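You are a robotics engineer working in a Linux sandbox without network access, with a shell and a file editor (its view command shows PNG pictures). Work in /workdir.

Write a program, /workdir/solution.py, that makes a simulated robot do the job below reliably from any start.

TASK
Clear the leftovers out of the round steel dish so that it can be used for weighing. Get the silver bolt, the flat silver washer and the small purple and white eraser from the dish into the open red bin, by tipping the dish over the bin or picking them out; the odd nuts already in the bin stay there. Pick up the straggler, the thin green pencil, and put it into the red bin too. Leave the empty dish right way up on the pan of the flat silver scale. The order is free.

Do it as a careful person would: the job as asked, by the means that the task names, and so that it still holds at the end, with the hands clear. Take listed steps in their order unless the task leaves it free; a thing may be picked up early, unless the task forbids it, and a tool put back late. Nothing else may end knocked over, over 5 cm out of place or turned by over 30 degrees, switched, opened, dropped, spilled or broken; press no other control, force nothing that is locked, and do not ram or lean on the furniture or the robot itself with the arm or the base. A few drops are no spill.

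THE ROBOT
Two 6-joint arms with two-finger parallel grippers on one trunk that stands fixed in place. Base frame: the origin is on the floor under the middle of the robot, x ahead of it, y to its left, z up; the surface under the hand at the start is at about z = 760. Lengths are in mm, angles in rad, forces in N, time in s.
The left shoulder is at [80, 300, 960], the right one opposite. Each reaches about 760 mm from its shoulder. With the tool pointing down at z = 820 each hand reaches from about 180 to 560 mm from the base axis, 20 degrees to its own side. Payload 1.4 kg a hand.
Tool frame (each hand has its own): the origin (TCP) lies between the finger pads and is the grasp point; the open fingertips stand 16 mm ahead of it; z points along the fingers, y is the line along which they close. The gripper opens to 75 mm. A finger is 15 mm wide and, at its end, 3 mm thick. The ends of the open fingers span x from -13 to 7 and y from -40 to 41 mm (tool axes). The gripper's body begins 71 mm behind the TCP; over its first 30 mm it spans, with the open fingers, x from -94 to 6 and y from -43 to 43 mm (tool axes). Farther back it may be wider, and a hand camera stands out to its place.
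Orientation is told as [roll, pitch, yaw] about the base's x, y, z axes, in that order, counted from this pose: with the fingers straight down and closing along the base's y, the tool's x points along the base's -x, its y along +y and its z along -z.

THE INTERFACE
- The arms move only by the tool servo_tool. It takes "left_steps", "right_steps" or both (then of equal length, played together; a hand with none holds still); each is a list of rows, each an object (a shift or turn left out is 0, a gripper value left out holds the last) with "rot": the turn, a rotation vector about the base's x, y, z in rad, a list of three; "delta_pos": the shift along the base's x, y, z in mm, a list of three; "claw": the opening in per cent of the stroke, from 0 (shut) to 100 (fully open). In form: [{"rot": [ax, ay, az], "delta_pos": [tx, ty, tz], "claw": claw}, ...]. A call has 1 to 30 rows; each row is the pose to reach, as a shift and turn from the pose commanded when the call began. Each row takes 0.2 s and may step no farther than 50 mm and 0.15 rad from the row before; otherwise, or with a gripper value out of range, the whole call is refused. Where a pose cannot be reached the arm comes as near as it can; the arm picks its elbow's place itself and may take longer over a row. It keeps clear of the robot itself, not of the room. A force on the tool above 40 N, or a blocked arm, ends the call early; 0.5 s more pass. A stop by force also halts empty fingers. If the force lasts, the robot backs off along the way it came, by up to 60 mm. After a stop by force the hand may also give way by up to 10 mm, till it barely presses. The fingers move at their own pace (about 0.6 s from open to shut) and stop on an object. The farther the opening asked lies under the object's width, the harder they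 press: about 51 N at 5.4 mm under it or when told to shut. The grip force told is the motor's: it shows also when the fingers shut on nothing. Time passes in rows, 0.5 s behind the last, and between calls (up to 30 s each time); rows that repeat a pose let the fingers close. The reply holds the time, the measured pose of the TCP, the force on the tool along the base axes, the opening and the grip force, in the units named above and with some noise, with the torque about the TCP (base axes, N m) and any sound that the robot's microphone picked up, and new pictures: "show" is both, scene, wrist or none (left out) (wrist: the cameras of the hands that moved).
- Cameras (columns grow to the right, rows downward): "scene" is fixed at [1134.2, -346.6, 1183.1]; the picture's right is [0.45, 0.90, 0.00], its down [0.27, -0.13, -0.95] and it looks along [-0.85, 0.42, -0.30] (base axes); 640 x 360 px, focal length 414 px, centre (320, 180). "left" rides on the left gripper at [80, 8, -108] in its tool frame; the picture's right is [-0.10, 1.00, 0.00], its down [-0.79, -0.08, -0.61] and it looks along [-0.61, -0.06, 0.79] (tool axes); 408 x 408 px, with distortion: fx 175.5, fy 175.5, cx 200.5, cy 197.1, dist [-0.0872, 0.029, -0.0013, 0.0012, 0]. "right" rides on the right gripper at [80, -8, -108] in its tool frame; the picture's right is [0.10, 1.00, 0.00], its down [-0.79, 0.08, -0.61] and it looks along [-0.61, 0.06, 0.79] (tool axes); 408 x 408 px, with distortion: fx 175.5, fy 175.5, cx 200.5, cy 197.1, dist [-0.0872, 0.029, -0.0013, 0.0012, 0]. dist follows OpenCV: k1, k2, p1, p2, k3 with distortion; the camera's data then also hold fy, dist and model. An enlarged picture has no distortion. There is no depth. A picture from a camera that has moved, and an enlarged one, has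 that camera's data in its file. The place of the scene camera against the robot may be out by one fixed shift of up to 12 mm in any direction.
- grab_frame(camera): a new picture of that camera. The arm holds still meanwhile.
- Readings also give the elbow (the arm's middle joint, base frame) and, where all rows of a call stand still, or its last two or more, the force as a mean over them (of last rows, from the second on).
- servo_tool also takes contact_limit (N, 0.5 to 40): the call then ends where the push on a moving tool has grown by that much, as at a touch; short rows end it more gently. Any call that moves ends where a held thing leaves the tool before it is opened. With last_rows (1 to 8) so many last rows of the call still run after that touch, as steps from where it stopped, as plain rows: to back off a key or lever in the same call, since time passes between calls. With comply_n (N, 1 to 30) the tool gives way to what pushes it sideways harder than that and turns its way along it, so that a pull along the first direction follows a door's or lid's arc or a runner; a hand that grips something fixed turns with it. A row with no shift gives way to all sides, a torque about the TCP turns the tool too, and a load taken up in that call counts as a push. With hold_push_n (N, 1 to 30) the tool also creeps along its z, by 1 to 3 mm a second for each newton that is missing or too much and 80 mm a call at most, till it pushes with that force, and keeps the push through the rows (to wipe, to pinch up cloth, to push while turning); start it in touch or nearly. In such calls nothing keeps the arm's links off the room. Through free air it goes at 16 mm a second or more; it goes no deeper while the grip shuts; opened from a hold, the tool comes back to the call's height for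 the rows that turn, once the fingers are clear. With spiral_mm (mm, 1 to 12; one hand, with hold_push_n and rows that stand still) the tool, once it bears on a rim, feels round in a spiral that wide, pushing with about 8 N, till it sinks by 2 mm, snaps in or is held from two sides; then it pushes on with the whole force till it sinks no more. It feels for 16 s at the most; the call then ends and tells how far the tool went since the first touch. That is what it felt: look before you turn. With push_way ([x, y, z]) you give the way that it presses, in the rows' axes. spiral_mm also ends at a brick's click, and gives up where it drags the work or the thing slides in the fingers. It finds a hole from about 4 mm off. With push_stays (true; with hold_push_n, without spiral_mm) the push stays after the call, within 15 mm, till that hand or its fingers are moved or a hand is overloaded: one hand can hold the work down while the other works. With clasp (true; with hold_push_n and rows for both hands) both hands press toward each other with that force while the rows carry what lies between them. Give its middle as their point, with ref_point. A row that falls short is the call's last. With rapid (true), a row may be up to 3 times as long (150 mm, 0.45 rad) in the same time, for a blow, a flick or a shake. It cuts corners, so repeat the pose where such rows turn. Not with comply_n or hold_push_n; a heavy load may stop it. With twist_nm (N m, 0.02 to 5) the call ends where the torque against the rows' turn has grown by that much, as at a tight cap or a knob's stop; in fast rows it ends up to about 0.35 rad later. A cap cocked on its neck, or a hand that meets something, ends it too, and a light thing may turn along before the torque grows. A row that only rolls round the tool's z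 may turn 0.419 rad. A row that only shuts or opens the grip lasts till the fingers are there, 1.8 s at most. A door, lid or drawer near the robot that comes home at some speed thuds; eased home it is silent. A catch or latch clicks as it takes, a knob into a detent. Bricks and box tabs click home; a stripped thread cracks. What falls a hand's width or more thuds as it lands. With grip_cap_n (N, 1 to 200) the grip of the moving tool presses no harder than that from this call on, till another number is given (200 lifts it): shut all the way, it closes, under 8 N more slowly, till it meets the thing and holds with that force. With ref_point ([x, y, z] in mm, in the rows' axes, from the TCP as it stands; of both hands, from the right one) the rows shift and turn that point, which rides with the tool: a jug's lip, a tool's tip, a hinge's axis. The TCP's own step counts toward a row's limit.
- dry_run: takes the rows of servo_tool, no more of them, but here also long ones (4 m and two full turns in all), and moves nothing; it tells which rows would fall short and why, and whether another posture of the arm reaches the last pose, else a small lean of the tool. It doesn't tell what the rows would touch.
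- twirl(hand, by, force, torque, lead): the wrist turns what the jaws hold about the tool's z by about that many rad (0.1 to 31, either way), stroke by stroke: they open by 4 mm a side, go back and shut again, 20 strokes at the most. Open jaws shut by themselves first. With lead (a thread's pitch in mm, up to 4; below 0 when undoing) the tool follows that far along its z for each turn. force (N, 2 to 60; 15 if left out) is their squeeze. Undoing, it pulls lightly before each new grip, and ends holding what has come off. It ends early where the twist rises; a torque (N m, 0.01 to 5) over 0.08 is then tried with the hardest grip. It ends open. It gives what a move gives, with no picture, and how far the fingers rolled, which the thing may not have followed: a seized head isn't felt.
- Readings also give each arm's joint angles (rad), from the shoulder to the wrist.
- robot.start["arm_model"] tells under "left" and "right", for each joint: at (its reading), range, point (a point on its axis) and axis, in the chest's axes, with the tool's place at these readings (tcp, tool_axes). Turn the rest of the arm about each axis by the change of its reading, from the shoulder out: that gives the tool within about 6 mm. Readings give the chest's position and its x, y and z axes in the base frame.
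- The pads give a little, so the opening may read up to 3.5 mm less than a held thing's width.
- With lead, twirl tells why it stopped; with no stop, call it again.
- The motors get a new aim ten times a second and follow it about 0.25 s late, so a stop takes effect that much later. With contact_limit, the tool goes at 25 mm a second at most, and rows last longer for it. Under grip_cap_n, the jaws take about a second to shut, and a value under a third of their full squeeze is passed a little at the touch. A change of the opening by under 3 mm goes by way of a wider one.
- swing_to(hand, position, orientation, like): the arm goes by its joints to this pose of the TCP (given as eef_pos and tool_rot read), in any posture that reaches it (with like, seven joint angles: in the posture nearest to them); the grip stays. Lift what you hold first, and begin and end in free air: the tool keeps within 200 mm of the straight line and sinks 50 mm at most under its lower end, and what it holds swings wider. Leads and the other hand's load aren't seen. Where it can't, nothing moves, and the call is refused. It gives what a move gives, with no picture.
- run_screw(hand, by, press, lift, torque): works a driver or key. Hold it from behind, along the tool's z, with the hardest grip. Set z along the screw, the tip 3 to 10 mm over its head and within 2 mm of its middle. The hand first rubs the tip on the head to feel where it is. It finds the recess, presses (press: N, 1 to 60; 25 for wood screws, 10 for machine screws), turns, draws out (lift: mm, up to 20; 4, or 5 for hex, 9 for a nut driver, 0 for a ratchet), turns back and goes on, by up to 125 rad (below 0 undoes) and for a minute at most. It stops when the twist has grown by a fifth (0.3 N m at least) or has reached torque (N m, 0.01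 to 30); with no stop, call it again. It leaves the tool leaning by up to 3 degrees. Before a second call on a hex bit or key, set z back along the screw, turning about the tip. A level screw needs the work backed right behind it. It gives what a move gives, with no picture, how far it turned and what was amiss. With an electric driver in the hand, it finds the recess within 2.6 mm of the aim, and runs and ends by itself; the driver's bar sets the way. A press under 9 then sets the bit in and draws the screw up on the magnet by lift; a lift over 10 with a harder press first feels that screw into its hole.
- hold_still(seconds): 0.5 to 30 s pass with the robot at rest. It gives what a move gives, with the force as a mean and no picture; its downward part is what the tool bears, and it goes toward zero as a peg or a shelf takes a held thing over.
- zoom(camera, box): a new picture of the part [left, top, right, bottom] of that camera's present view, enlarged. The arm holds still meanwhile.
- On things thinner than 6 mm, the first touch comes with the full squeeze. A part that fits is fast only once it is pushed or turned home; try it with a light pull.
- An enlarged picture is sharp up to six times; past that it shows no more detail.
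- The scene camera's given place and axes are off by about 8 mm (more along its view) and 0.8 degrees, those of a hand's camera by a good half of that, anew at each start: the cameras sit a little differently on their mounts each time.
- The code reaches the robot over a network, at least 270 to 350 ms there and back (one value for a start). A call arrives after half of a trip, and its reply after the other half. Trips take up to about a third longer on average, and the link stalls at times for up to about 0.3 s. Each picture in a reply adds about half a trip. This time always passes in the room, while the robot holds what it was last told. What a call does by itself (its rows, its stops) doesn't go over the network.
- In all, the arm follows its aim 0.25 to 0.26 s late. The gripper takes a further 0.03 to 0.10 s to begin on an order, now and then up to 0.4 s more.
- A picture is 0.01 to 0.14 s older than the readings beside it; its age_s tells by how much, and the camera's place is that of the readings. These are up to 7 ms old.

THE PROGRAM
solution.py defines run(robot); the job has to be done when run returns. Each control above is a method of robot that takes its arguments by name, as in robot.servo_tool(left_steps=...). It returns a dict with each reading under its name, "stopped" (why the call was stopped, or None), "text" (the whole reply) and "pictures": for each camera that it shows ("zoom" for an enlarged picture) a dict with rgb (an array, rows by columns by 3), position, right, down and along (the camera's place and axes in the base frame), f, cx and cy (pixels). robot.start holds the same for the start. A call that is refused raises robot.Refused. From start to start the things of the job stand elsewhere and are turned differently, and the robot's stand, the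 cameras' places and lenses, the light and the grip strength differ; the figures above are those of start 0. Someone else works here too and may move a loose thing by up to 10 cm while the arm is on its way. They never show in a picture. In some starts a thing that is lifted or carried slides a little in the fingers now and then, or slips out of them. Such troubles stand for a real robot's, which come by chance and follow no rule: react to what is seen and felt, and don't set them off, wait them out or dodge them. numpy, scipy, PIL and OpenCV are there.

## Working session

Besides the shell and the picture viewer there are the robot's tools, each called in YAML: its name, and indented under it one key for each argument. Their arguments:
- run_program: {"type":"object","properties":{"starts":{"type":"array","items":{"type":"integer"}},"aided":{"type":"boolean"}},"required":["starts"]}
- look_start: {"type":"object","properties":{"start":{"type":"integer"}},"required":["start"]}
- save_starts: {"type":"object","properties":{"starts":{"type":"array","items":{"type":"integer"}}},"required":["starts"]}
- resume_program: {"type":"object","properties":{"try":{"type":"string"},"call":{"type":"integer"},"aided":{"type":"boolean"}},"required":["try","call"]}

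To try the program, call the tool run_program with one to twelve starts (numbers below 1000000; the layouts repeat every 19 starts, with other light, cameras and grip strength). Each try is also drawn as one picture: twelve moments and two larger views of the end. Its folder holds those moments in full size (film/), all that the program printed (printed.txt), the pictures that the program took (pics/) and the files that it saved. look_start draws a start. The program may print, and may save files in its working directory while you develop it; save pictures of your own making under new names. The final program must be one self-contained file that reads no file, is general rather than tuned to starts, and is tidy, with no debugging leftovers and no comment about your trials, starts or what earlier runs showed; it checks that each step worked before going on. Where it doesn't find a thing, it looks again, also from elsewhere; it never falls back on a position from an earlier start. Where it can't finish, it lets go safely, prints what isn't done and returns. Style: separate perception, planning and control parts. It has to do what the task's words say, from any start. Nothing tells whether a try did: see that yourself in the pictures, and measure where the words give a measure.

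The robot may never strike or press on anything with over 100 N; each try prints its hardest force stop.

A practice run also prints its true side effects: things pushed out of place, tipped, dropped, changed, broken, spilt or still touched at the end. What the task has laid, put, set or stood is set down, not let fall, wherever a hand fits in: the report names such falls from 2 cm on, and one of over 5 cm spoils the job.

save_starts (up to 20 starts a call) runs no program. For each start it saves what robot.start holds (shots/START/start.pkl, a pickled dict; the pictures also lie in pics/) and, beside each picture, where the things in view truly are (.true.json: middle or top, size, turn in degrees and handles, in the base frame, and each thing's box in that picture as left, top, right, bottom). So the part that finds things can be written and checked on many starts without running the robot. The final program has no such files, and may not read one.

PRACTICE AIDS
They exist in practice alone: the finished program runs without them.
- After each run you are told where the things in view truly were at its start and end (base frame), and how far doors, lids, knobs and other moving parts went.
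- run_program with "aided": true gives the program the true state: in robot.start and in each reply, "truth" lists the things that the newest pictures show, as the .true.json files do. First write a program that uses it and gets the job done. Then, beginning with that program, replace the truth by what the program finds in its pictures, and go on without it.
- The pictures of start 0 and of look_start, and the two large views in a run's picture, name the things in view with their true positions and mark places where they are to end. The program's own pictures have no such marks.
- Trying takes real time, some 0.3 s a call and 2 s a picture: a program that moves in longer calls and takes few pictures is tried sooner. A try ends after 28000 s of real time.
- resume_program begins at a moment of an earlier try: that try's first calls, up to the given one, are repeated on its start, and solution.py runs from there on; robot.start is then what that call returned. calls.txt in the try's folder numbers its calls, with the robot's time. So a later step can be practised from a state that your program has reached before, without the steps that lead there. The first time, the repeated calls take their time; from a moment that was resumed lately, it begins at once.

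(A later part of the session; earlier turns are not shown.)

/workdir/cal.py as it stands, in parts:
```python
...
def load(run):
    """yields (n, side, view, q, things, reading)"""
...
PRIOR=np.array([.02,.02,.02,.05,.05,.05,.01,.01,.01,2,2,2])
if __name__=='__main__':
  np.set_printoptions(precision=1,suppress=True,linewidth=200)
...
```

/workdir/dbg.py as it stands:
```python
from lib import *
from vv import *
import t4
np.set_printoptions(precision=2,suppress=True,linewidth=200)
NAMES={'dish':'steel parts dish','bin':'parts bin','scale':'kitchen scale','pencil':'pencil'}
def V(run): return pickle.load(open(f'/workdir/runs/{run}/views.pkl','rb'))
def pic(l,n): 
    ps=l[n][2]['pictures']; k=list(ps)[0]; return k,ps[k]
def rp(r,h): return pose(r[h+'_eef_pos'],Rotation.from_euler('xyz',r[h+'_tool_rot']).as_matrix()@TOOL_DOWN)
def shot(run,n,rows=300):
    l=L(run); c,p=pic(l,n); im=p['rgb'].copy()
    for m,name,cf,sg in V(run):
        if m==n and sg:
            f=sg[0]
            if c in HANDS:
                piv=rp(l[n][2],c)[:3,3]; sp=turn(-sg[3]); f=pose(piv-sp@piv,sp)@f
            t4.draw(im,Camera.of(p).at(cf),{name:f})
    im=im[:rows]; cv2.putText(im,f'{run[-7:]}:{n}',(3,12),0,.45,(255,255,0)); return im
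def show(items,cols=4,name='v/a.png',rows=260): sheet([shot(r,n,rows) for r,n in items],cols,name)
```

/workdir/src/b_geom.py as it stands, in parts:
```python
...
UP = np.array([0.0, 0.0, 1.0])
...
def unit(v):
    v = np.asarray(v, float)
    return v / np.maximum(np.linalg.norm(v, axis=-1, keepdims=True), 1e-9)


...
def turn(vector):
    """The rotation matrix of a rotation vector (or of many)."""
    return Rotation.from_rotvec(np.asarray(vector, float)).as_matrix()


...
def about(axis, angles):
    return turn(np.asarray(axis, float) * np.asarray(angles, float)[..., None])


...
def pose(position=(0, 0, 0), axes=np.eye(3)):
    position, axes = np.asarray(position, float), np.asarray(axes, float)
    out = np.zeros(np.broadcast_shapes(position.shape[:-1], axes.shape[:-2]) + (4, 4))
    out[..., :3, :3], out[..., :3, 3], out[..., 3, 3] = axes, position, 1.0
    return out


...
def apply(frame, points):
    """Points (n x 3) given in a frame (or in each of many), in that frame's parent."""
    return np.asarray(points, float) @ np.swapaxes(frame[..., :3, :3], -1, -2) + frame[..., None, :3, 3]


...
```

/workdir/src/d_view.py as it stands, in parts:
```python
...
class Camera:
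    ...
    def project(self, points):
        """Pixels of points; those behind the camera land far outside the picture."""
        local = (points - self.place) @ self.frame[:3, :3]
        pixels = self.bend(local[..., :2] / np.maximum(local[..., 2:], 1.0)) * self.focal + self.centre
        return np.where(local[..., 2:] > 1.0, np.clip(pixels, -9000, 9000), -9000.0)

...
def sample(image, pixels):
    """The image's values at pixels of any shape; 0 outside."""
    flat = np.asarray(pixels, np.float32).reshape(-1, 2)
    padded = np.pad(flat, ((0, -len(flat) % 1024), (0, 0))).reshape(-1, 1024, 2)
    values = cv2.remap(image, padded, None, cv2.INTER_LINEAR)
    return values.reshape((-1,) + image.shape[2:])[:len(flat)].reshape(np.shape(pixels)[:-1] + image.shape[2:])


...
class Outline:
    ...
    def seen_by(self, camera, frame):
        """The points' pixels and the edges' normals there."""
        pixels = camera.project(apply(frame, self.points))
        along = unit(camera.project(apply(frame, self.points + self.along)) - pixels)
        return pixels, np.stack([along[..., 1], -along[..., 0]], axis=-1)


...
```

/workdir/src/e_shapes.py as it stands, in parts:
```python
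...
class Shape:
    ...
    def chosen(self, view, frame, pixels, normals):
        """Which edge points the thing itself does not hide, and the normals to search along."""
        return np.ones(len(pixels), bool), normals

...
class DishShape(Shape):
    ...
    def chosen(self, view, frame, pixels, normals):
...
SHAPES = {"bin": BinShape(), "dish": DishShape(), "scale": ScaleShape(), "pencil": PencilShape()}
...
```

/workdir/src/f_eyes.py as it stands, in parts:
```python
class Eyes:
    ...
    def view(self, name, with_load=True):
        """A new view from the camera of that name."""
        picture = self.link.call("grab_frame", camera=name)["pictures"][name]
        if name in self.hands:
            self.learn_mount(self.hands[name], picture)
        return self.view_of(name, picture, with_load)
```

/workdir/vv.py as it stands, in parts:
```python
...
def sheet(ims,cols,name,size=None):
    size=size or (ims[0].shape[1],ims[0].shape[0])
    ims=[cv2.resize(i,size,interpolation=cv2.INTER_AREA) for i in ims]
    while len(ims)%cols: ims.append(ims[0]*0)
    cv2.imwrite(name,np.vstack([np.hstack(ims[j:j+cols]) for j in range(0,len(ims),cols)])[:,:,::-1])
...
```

View /workdir/v/a.png

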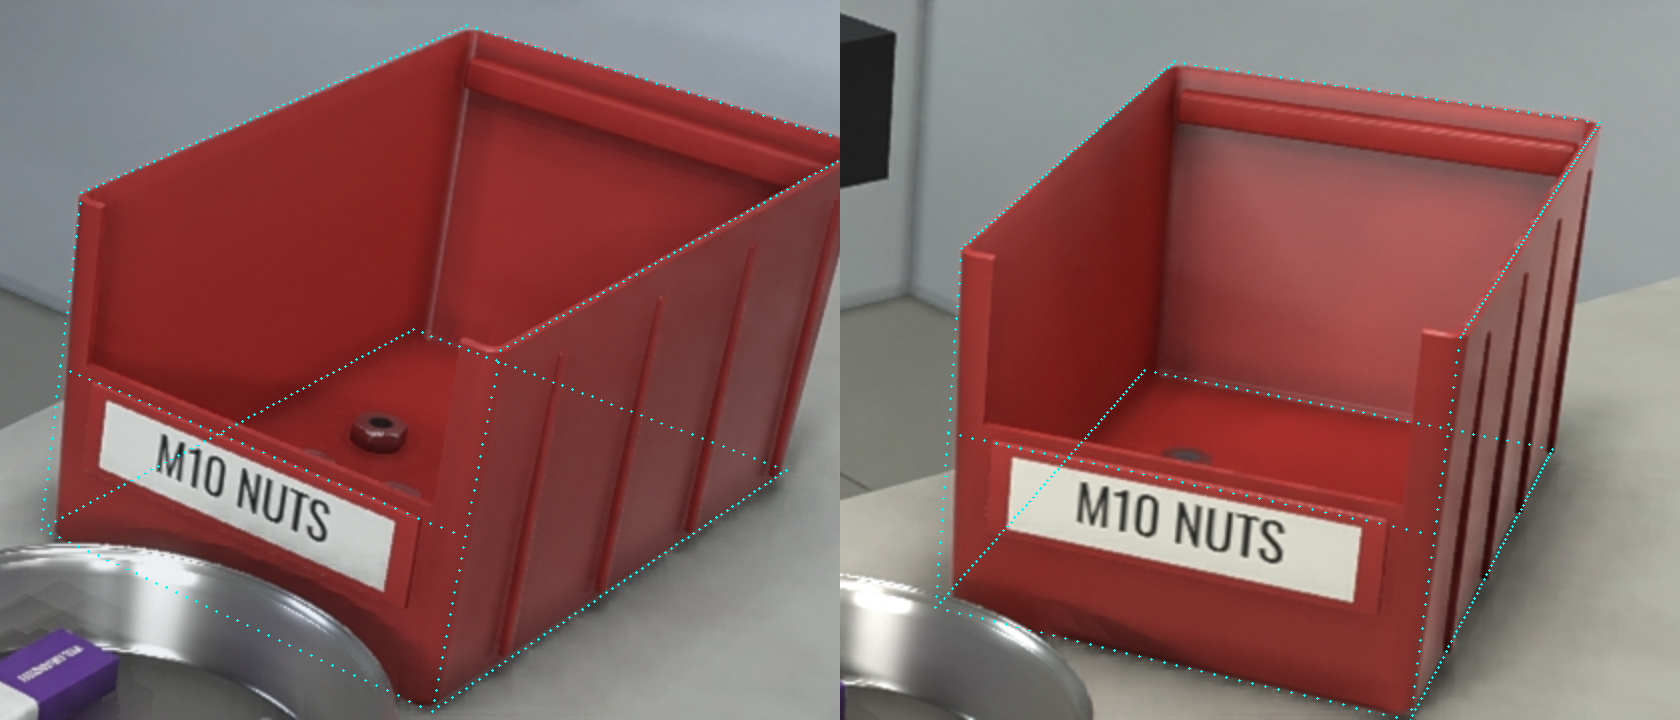

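```bash
cd /workdir && cat > t15.py <<'E'
from cal import *
import time
def field(view,blur):
    g=view.grey; slope=(cv2.Sobel(g,cv2.CV_32F,1,0)+1j*cv2.Sobel(g,cv2.CV_32F,0,1))/8
    e=slope**2/(np.abs(slope)**2+0.02**2)*view.free
    e=np.dstack([e.real,e.imag]).astype(np.float32)
    return cv2.GaussianBlur(e,(0,0),blur)-0.7*cv2.GaussianBlur(e,(0,0),3*blur+3)
def score(view,F,frames,pts,along):
    p=view.camera.project(apply(frames,pts)); a=unit(view.camera.project(apply(frames,pts+along))-p)
    e=sample(F,p); return -(e[...,0]*(a[...,0]**2-a[...,1]**2)+e[...,1]*2*a[...,0]*a[...,1]).mean(-1)
def placer(view,guess):
    def place(n):
        spin=turn(n[...,4:]@np.eye(3)[:2])
        return pose(view.pivot-spin@view.pivot,spin)@pose(guess[:3,3]+n[...,:3],about(UP,n[...,3])@guess[:3,:3])
    return place
def search(S,view,guess,spread,seed=0):
    rnd=np.random.default_rng(seed); place=placer(view,guess); o=S.outline
    px,nn=o.seen_by(view.camera,guess); w=np.flatnonzero(S.chosen(view,guess,px,nn)[0])
    n=rnd.normal(size=(4000,6))*spread
    for blur,keep,jit,step in((3.5,150,.25,3),(2.5,60,.12,2),(1.5,30,.06,2),(1.0,15,.03,1),(1.0,1,0,1)):
        sc=score(view,field(view,blur),place(n),o.points[w[::step]],o.along[w[::step]])-0.002*np.sum((n/spread)**2,1)
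        b=np.argsort(-sc)[:keep]; best=n[b[0]],sc[b[0]]
        n=np.vstack([n[b],np.repeat(n[b],1200//keep,0)+rnd.normal(size=(1200//keep*keep,6))*spread*jit])
    return best,place(best[0])
def dish_views(runs):
    for run in runs:
        vs={n for n,name,cf,sg in V(run) if name=='dish'}
        for d in load(run):
            if d['n'] in vs and 'dish' in d['th']: d['run']=run; yield d
if __name__=='__main__':
    ims=[]; keep=[]
    for d in dish_views(['007_start0']+['008_start%d'%i for i in (2,3,4,5,6,7,8,9,10,11,12)]):
        v=d['view']; t0=time.time(); (n,sc),f=search(SHAPES['dish'],v,d['th']['dish'],np.array([14,14,8,1e-3,.045,.045]))
        keep.append((d,f,sc))
        im=d['pic']['rgb'].copy(); o=SHAPES['dish'].outline; px,nn=o.seen_by(v.camera,f)
        for u in px[SHAPES['dish'].chosen(v,f,px,nn)[0]]: cv2.circle(im,tuple(np.round(u).astype(int).tolist()),0,(0,255,255))
        c=np.clip(px.mean(0).astype(int),(110,80),(298,300)); im=cv2.resize(im[c[1]-80:c[1]+80,c[0]-110:c[0]+110],None,fx=1,fy=1)
        cv2.putText(im,'%s:%d %.2f'%(d['run'][9:],d['n'],sc),(3,12),0,.45,(255,255,0)); ims.append(im)
    print(len(ims),time.time()-t0); sheet(ims,8,'v/a.png'); pickle.dump([(d['run'],d['n'],f,sc) for d,f,sc in keep],open('dishfits.pkl','wb'))
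E
python t15.py
```

```text
49 0.13306713104248047
```

View /workdir/v/a.png

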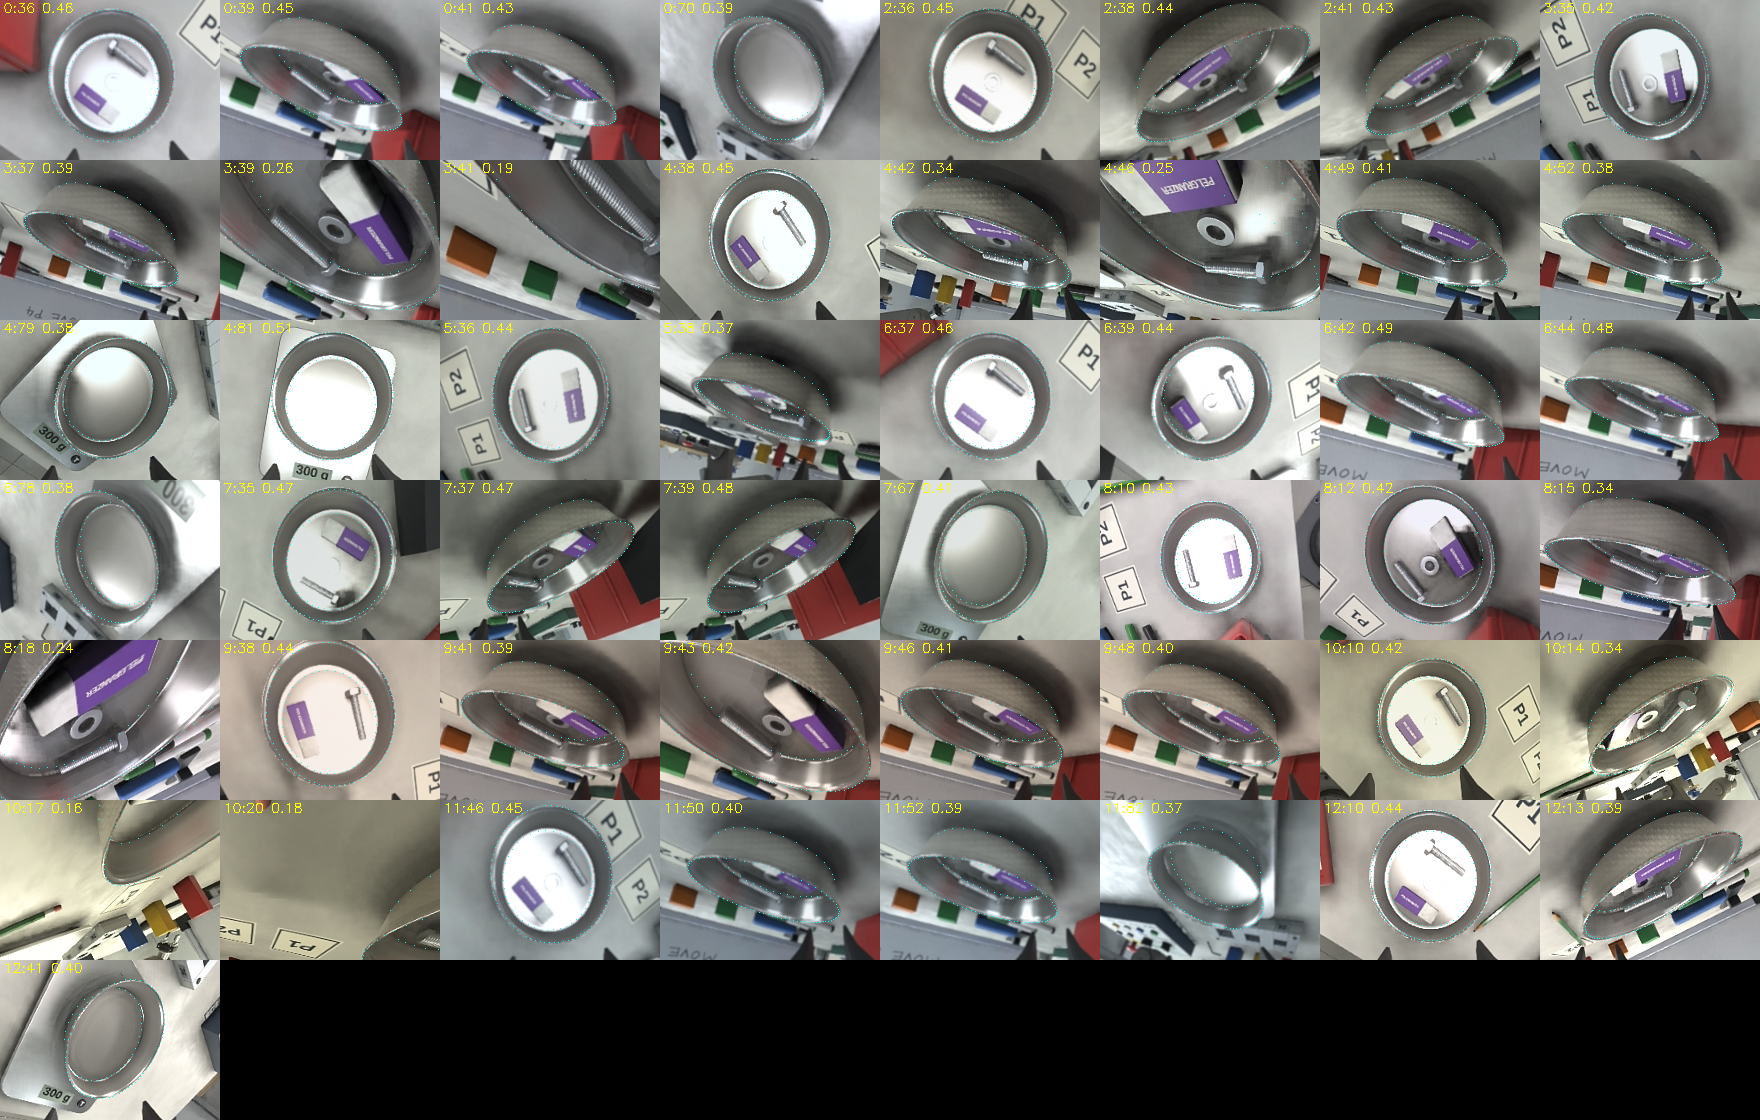

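```bash
cd /workdir && ls && wc -l src/*.py && cat src/a_head.py src/b_geom.py src/c_things.py
```

```text
__pycache__
build.py
cal.py
dbg.py
dev.py
devtail.py
dishfits.pkl
ex.py
lib.py
pics
runs
shots
solution.py
src
start0
t1.py
t10.py
t11.py
t12.py
t13.py
t14.py
t15.py
t2.py
t3.py
t4.py
t5.py
t6.py
t7.py
t8.py
t9.py
tr.py
v
vv.py
   14 src/a_head.py
  160 src/b_geom.py
   64 src/c_things.py
  143 src/d_view.py
  344 src/e_shapes.py
   42 src/f_eyes.py
  281 src/p_plan.py
  145 src/r_control.py
  278 src/s_job.py
 1471 total
"""Empty the steel dish and the stray pencil into the red bin, and stand the dish on the scale.

Parts: geometry and kinematics, perception, planning, control, and the job itself.
Lengths are in mm and angles in rad. A pose is a 4 x 4 matrix in the base frame.
"""
import itertools

import cv2
import numpy as np
from scipy import ndimage
from scipy.optimize import least_squares
from scipy.spatial.transform import Rotation

HANDS = ("left", "right")


# ======================================================================================
# Geometry and kinematics
# ======================================================================================

UP = np.array([0.0, 0.0, 1.0])
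TOOL_DOWN = np.diag([-1.0, 1.0, -1.0])


def unit(v):
    v = np.asarray(v, float)
    return v / np.maximum(np.linalg.norm(v, axis=-1, keepdims=True), 1e-9)


def wrap(angle):
    return (angle + np.pi) % (2 * np.pi) - np.pi


def heading(angle):
    return np.stack([np.cos(angle), np.sin(angle), np.zeros_like(angle, float)], axis=-1)


def turn(vector):
    """The rotation matrix of a rotation vector (or of many)."""
    return Rotation.from_rotvec(np.asarray(vector, float)).as_matrix()


def grid(*values):
    """All combinations of the values, as one array for each."""
    return [a.ravel() for a in np.meshgrid(*[np.asarray(v, float) for v in values], indexing="ij")]


def about(axis, angles):
    return turn(np.asarray(axis, float) * np.asarray(angles, float)[..., None])


def turn_vector(matrix):
    return Rotation.from_matrix(matrix).as_rotvec()


def pose(position=(0, 0, 0), axes=np.eye(3)):
    position, axes = np.asarray(position, float), np.asarray(axes, float)
    out = np.zeros(np.broadcast_shapes(position.shape[:-1], axes.shape[:-2]) + (4, 4))
    out[..., :3, :3], out[..., :3, 3], out[..., 3, 3] = axes, position, 1.0
    return out


def flat_pose(x, y, z, yaw):
    return pose((x, y, z), turn(UP * yaw))


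def yaw_of(frame):
    return np.arctan2(frame[..., 1, 0], frame[..., 0, 0])


def inverse(frame):
    back = np.swapaxes(frame[..., :3, :3], -1, -2)
    return pose(-(back @ frame[..., :3, 3:])[..., 0], back)


def apply(frame, points):
    """Points (n x 3) given in a frame (or in each of many), in that frame's parent."""
    return np.asarray(points, float) @ np.swapaxes(frame[..., :3, :3], -1, -2) + frame[..., None, :3, 3]


def shifted(frame, by):
    out = np.array(frame, float)
    out[..., :3, 3] += by
    return out


def gap(a, b):
    """The distance and the angle between two poses."""
    return np.linalg.norm(a[:3, 3] - b[:3, 3]), np.linalg.norm(turn_vector(b[:3, :3] @ a[:3, :3].T))


def blend(a, b, step=25.0, angle_step=0.09):
    """Poses on the straight way from a (left out) to b."""
    distance, angle = gap(a, b)
    count = max(1, int(np.ceil(max(distance / step, angle / angle_step))))
    share = np.arange(1, count + 1)[:, None] / count
    spin = turn_vector(b[:3, :3] @ a[:3, :3].T)
    return pose(a[:3, 3] + share * (b[:3, 3] - a[:3, 3]), turn(share * spin) @ a[:3, :3])


class Arm:
    """Closed-form kinematics of one arm, built from the robot's own arm model.

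    Its angles are: swing about the vertical, pitch of the upper arm, of the forearm and of the
    wrist (each against the link before), sideways bend of the wrist, and roll of the hand.
    """

    JOINTS = [0, 1, 3, 4, 5, 6]

    def __init__(self, model, chest):
        point = np.array(model["point"])[self.JOINTS] + chest
        axis = np.array(model["axis"])[self.JOINTS]
        tool = pose(np.array(model["tcp"]) + chest, np.array(model["tool_axes"]).T)
        wrist = point[5] + axis[5] * np.dot(point[4] - point[5], axis[5])
        self.base = np.array([point[0, 0], point[0, 1], point[1, 2]])
        self.shoulder_out = np.linalg.norm(point[1, :2] - point[0, :2])
        self.links = [np.linalg.norm(b - a) for a, b in zip(point[1:4], [point[2], point[3], wrist])]
        self.wrist_in_tool = apply(inverse(tool), wrist[None])[0]
        now = self.inverse(tool)
        side = heading(now[0] + np.pi / 2)
        wrist_link = unit(wrist - point[3])
        own_axes = np.array([UP, side, side, side, np.cross(wrist_link, side), tool[:3, 2]])
        self.sign = np.sign(np.sum(own_axes * axis, axis=1))
        self.zero = now - self.sign * np.array(model["at"])[self.JOINTS]
        self.limits = np.sort(self.zero[:, None] + self.sign[:, None] * np.array(model["range"])[self.JOINTS], axis=1)

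    def from_readings(self, joints):
        return self.zero + self.sign * np.asarray(joints)[self.JOINTS]

    def inverse(self, tool):
        """The angles for tool poses; the elbow's is 0 (straight) where the pose is too far off."""
        wrist = tool[..., :3, :3] @ self.wrist_in_tool + tool[..., :3, 3] - self.base
        swing = np.arctan2(wrist[..., 1], wrist[..., 0])
        out, side = heading(swing), heading(swing + np.pi / 2)
        x, z = tool[..., :3, 0], tool[..., :3, 2]
        bend = np.arcsin(np.clip(np.sum(z * side, -1), -1, 1))
        pitch = np.arctan2(np.sum(z * out, -1), z[..., 2]) % (2 * np.pi)
        upper, fore, last = self.links
        ahead = np.hypot(wrist[..., 0], wrist[..., 1]) - self.shoulder_out - last * np.sin(pitch)
        above = wrist[..., 2] - last * np.cos(pitch)
        elbow = np.arccos(np.clip((ahead ** 2 + above ** 2 - upper ** 2 - fore ** 2) / (2 * upper * fore), -1, 1))
        shoulder = np.arctan2(ahead, above) - np.arctan2(fore * np.sin(elbow), upper + fore * np.cos(elbow))
        x_rest = np.cos(pitch)[..., None] * out - np.sin(pitch)[..., None] * UP
        roll = np.arctan2(np.sum(np.cross(x_rest, x) * z, -1), np.sum(x_rest * x, -1))
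        return np.stack([swing, shoulder, elbow, wrap(pitch - shoulder - elbow), bend, roll], axis=-1)

    def joints(self, q):
        """The places of the shoulder, the elbow, the wrist's first joint and the wrist's middle."""
        out = heading(q[..., 0])
        places = [self.base + self.shoulder_out * out]
        for length, pitch in zip(self.links, np.moveaxis(np.cumsum(q[..., 1:4], axis=-1), -1, 0)):
            places.append(places[-1] + length * (np.sin(pitch)[..., None] * out + np.cos(pitch)[..., None] * UP))
        return places

    def link_balls(self, q):
        """The centres and radii of balls that fill the links from the elbow to the wrist."""
        _, elbow, first, wrist = self.joints(q)
        motor = wrist + 68 * np.cross(unit(wrist - first), heading(q[..., 0] + np.pi / 2))
        centres = [elbow + share * (first - elbow) for share in (0, 0.3, 0.55, 0.8, 1)] + [wrist, motor]
        return np.stack(centres, axis=-2), np.array([50, 32, 32, 35, 46, 38, 38.0])

    def forward(self, q):
        out, side = heading(q[..., 0]), heading(q[..., 0] + np.pi / 2)
        pitch, bend, roll = np.sum(q[..., 1:4], axis=-1)[..., None], q[..., 4:5], q[..., 5:6]
        z = np.cos(bend) * (np.sin(pitch) * out + np.cos(pitch) * UP) + np.sin(bend) * side
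        x_rest = np.cos(pitch) * out - np.sin(pitch) * UP
        x = np.cos(roll) * x_rest + np.sin(roll) * np.cross(z, x_rest)
        axes = np.stack([x, np.cross(z, x), z], axis=-1)
        return pose(self.joints(q)[3] - axes @ self.wrist_in_tool, axes)

    def slack(self, q):
        """How far the angles stay from their limits, from a straight elbow and from a locked wrist."""
        to_limit = np.minimum(q - self.limits[:, 0], self.limits[:, 1] - q).min(axis=-1)
        return np.minimum(to_limit, np.minimum(q[..., 2] - 0.25, 1.5 - np.abs(q[..., 4])))


# ======================================================================================
# What the things and the hand are like
# ======================================================================================
# A thing's frame stands at the middle of its underside, with z up. The bin's low front and
# the scale's display face their frames' -y; the pencil lies along its frame's x.

TABLE = 760.0
DISH_RADIUS, DISH_HEIGHT = 74.0, 42.0
DISH_FLOOR_RADIUS, DISH_FLOOR = 61.0, 13.0
DISH_FLARE = np.radians(18)
BIN_SIZE = np.array([150.0, 235.0, 125.0])
BIN_FRONT, BIN_WALL = 62.0, 6.0
SCALE_SIZE = np.array([170.0, 220.0, 18.0])
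SCALE_PAN = np.array([0.0, 18.0, 18.0])
PENCIL_LENGTH, PENCIL_RADIUS = 172.0, 4.0
FINGERTIP, STROKE = 16.0, 75.0


def ring(radius, height, count):
    return radius * heading(np.arange(count) * 2 * np.pi / count) + UP * height


def balls(points, radius):
    return np.column_stack([points, np.full(len(points), float(radius))])


def ball_row(a, b, count, radius):
    return balls(np.linspace(a, b, count), radius)


def finger_balls(opening):
    """Balls (x, y, z, radius) that fill both fingers, in the tool frame."""
    rows = []
    for z, back, radius, count in ((13, -7, 3, 3), (4, -15, 3.5, 4), (-6, -23, 4.5, 4), (-17, -31, 6, 4),
                                   (-30, -40, 8.5, 4), (-46, -55, 12, 4), (-60, -80, 13, 6)):
        for side in (-1, 1):
            y = side * (opening / 2 + radius)
            rows.append(ball_row((7 - radius, y, z), (back, y, z), count, radius))
    return np.vstack(rows)


PALM_BALLS = np.vstack(
    [ball_row((-4, y, -73), (-84, y, -73), 6, 12) for y in (-36, 36)]
    + [ball_row((x, -18, -73), (x, 18, -73), 3, 12) for x in (-4, -84)]
    + [ball_row((-44, 0, -105), (-44, 0, -165), 3, 33), balls([(-80, 0, -100)], 18)])
CAMERA_BALLS = np.vstack([ball_row((0, 0, -125), (70, 0, -120), 6, 12), balls([(88, -7, -118), (88, 7, -118)], 18)])
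BODY_BALLS = np.vstack([PALM_BALLS, CAMERA_BALLS])
THING_BALLS = {
    "dish": np.vstack([balls(ring(70, 38, 32), 5), balls(ring(58, 20, 20), 9), balls(ring(46, 7, 12), 7), balls(ring(22, 9, 5), 9)]),
    "pencil": ball_row((-82, 0, 4), (82, 0, 4), 22, PENCIL_RADIUS)}
THING_WEIGHTS = {"dish": 3.0, "pencil": 0.05}


def moved_balls(frame, shape):
    return np.column_stack([apply(frame, shape[:, :3]), shape[:, 3]])


GRIP_WIDTHS = {"dish": (1.5, 9.0), "pencil": (3.0, 11.0)}
KEY_POINTS = {
    "dish": ring(DISH_RADIUS + 15, 30, 16), "pencil": np.vstack([np.linspace((-105, y, 4), (105, y, 4), 8) for y in (-15, 15)]),
    "bin": np.column_stack(grid((-85, 0, 85), (-125, 0, 125), (10, 125))),
    "scale": np.column_stack(grid((-100, -50, 0, 50, 100), (-125, -60, 0, 60, 125), (18,)))}
```

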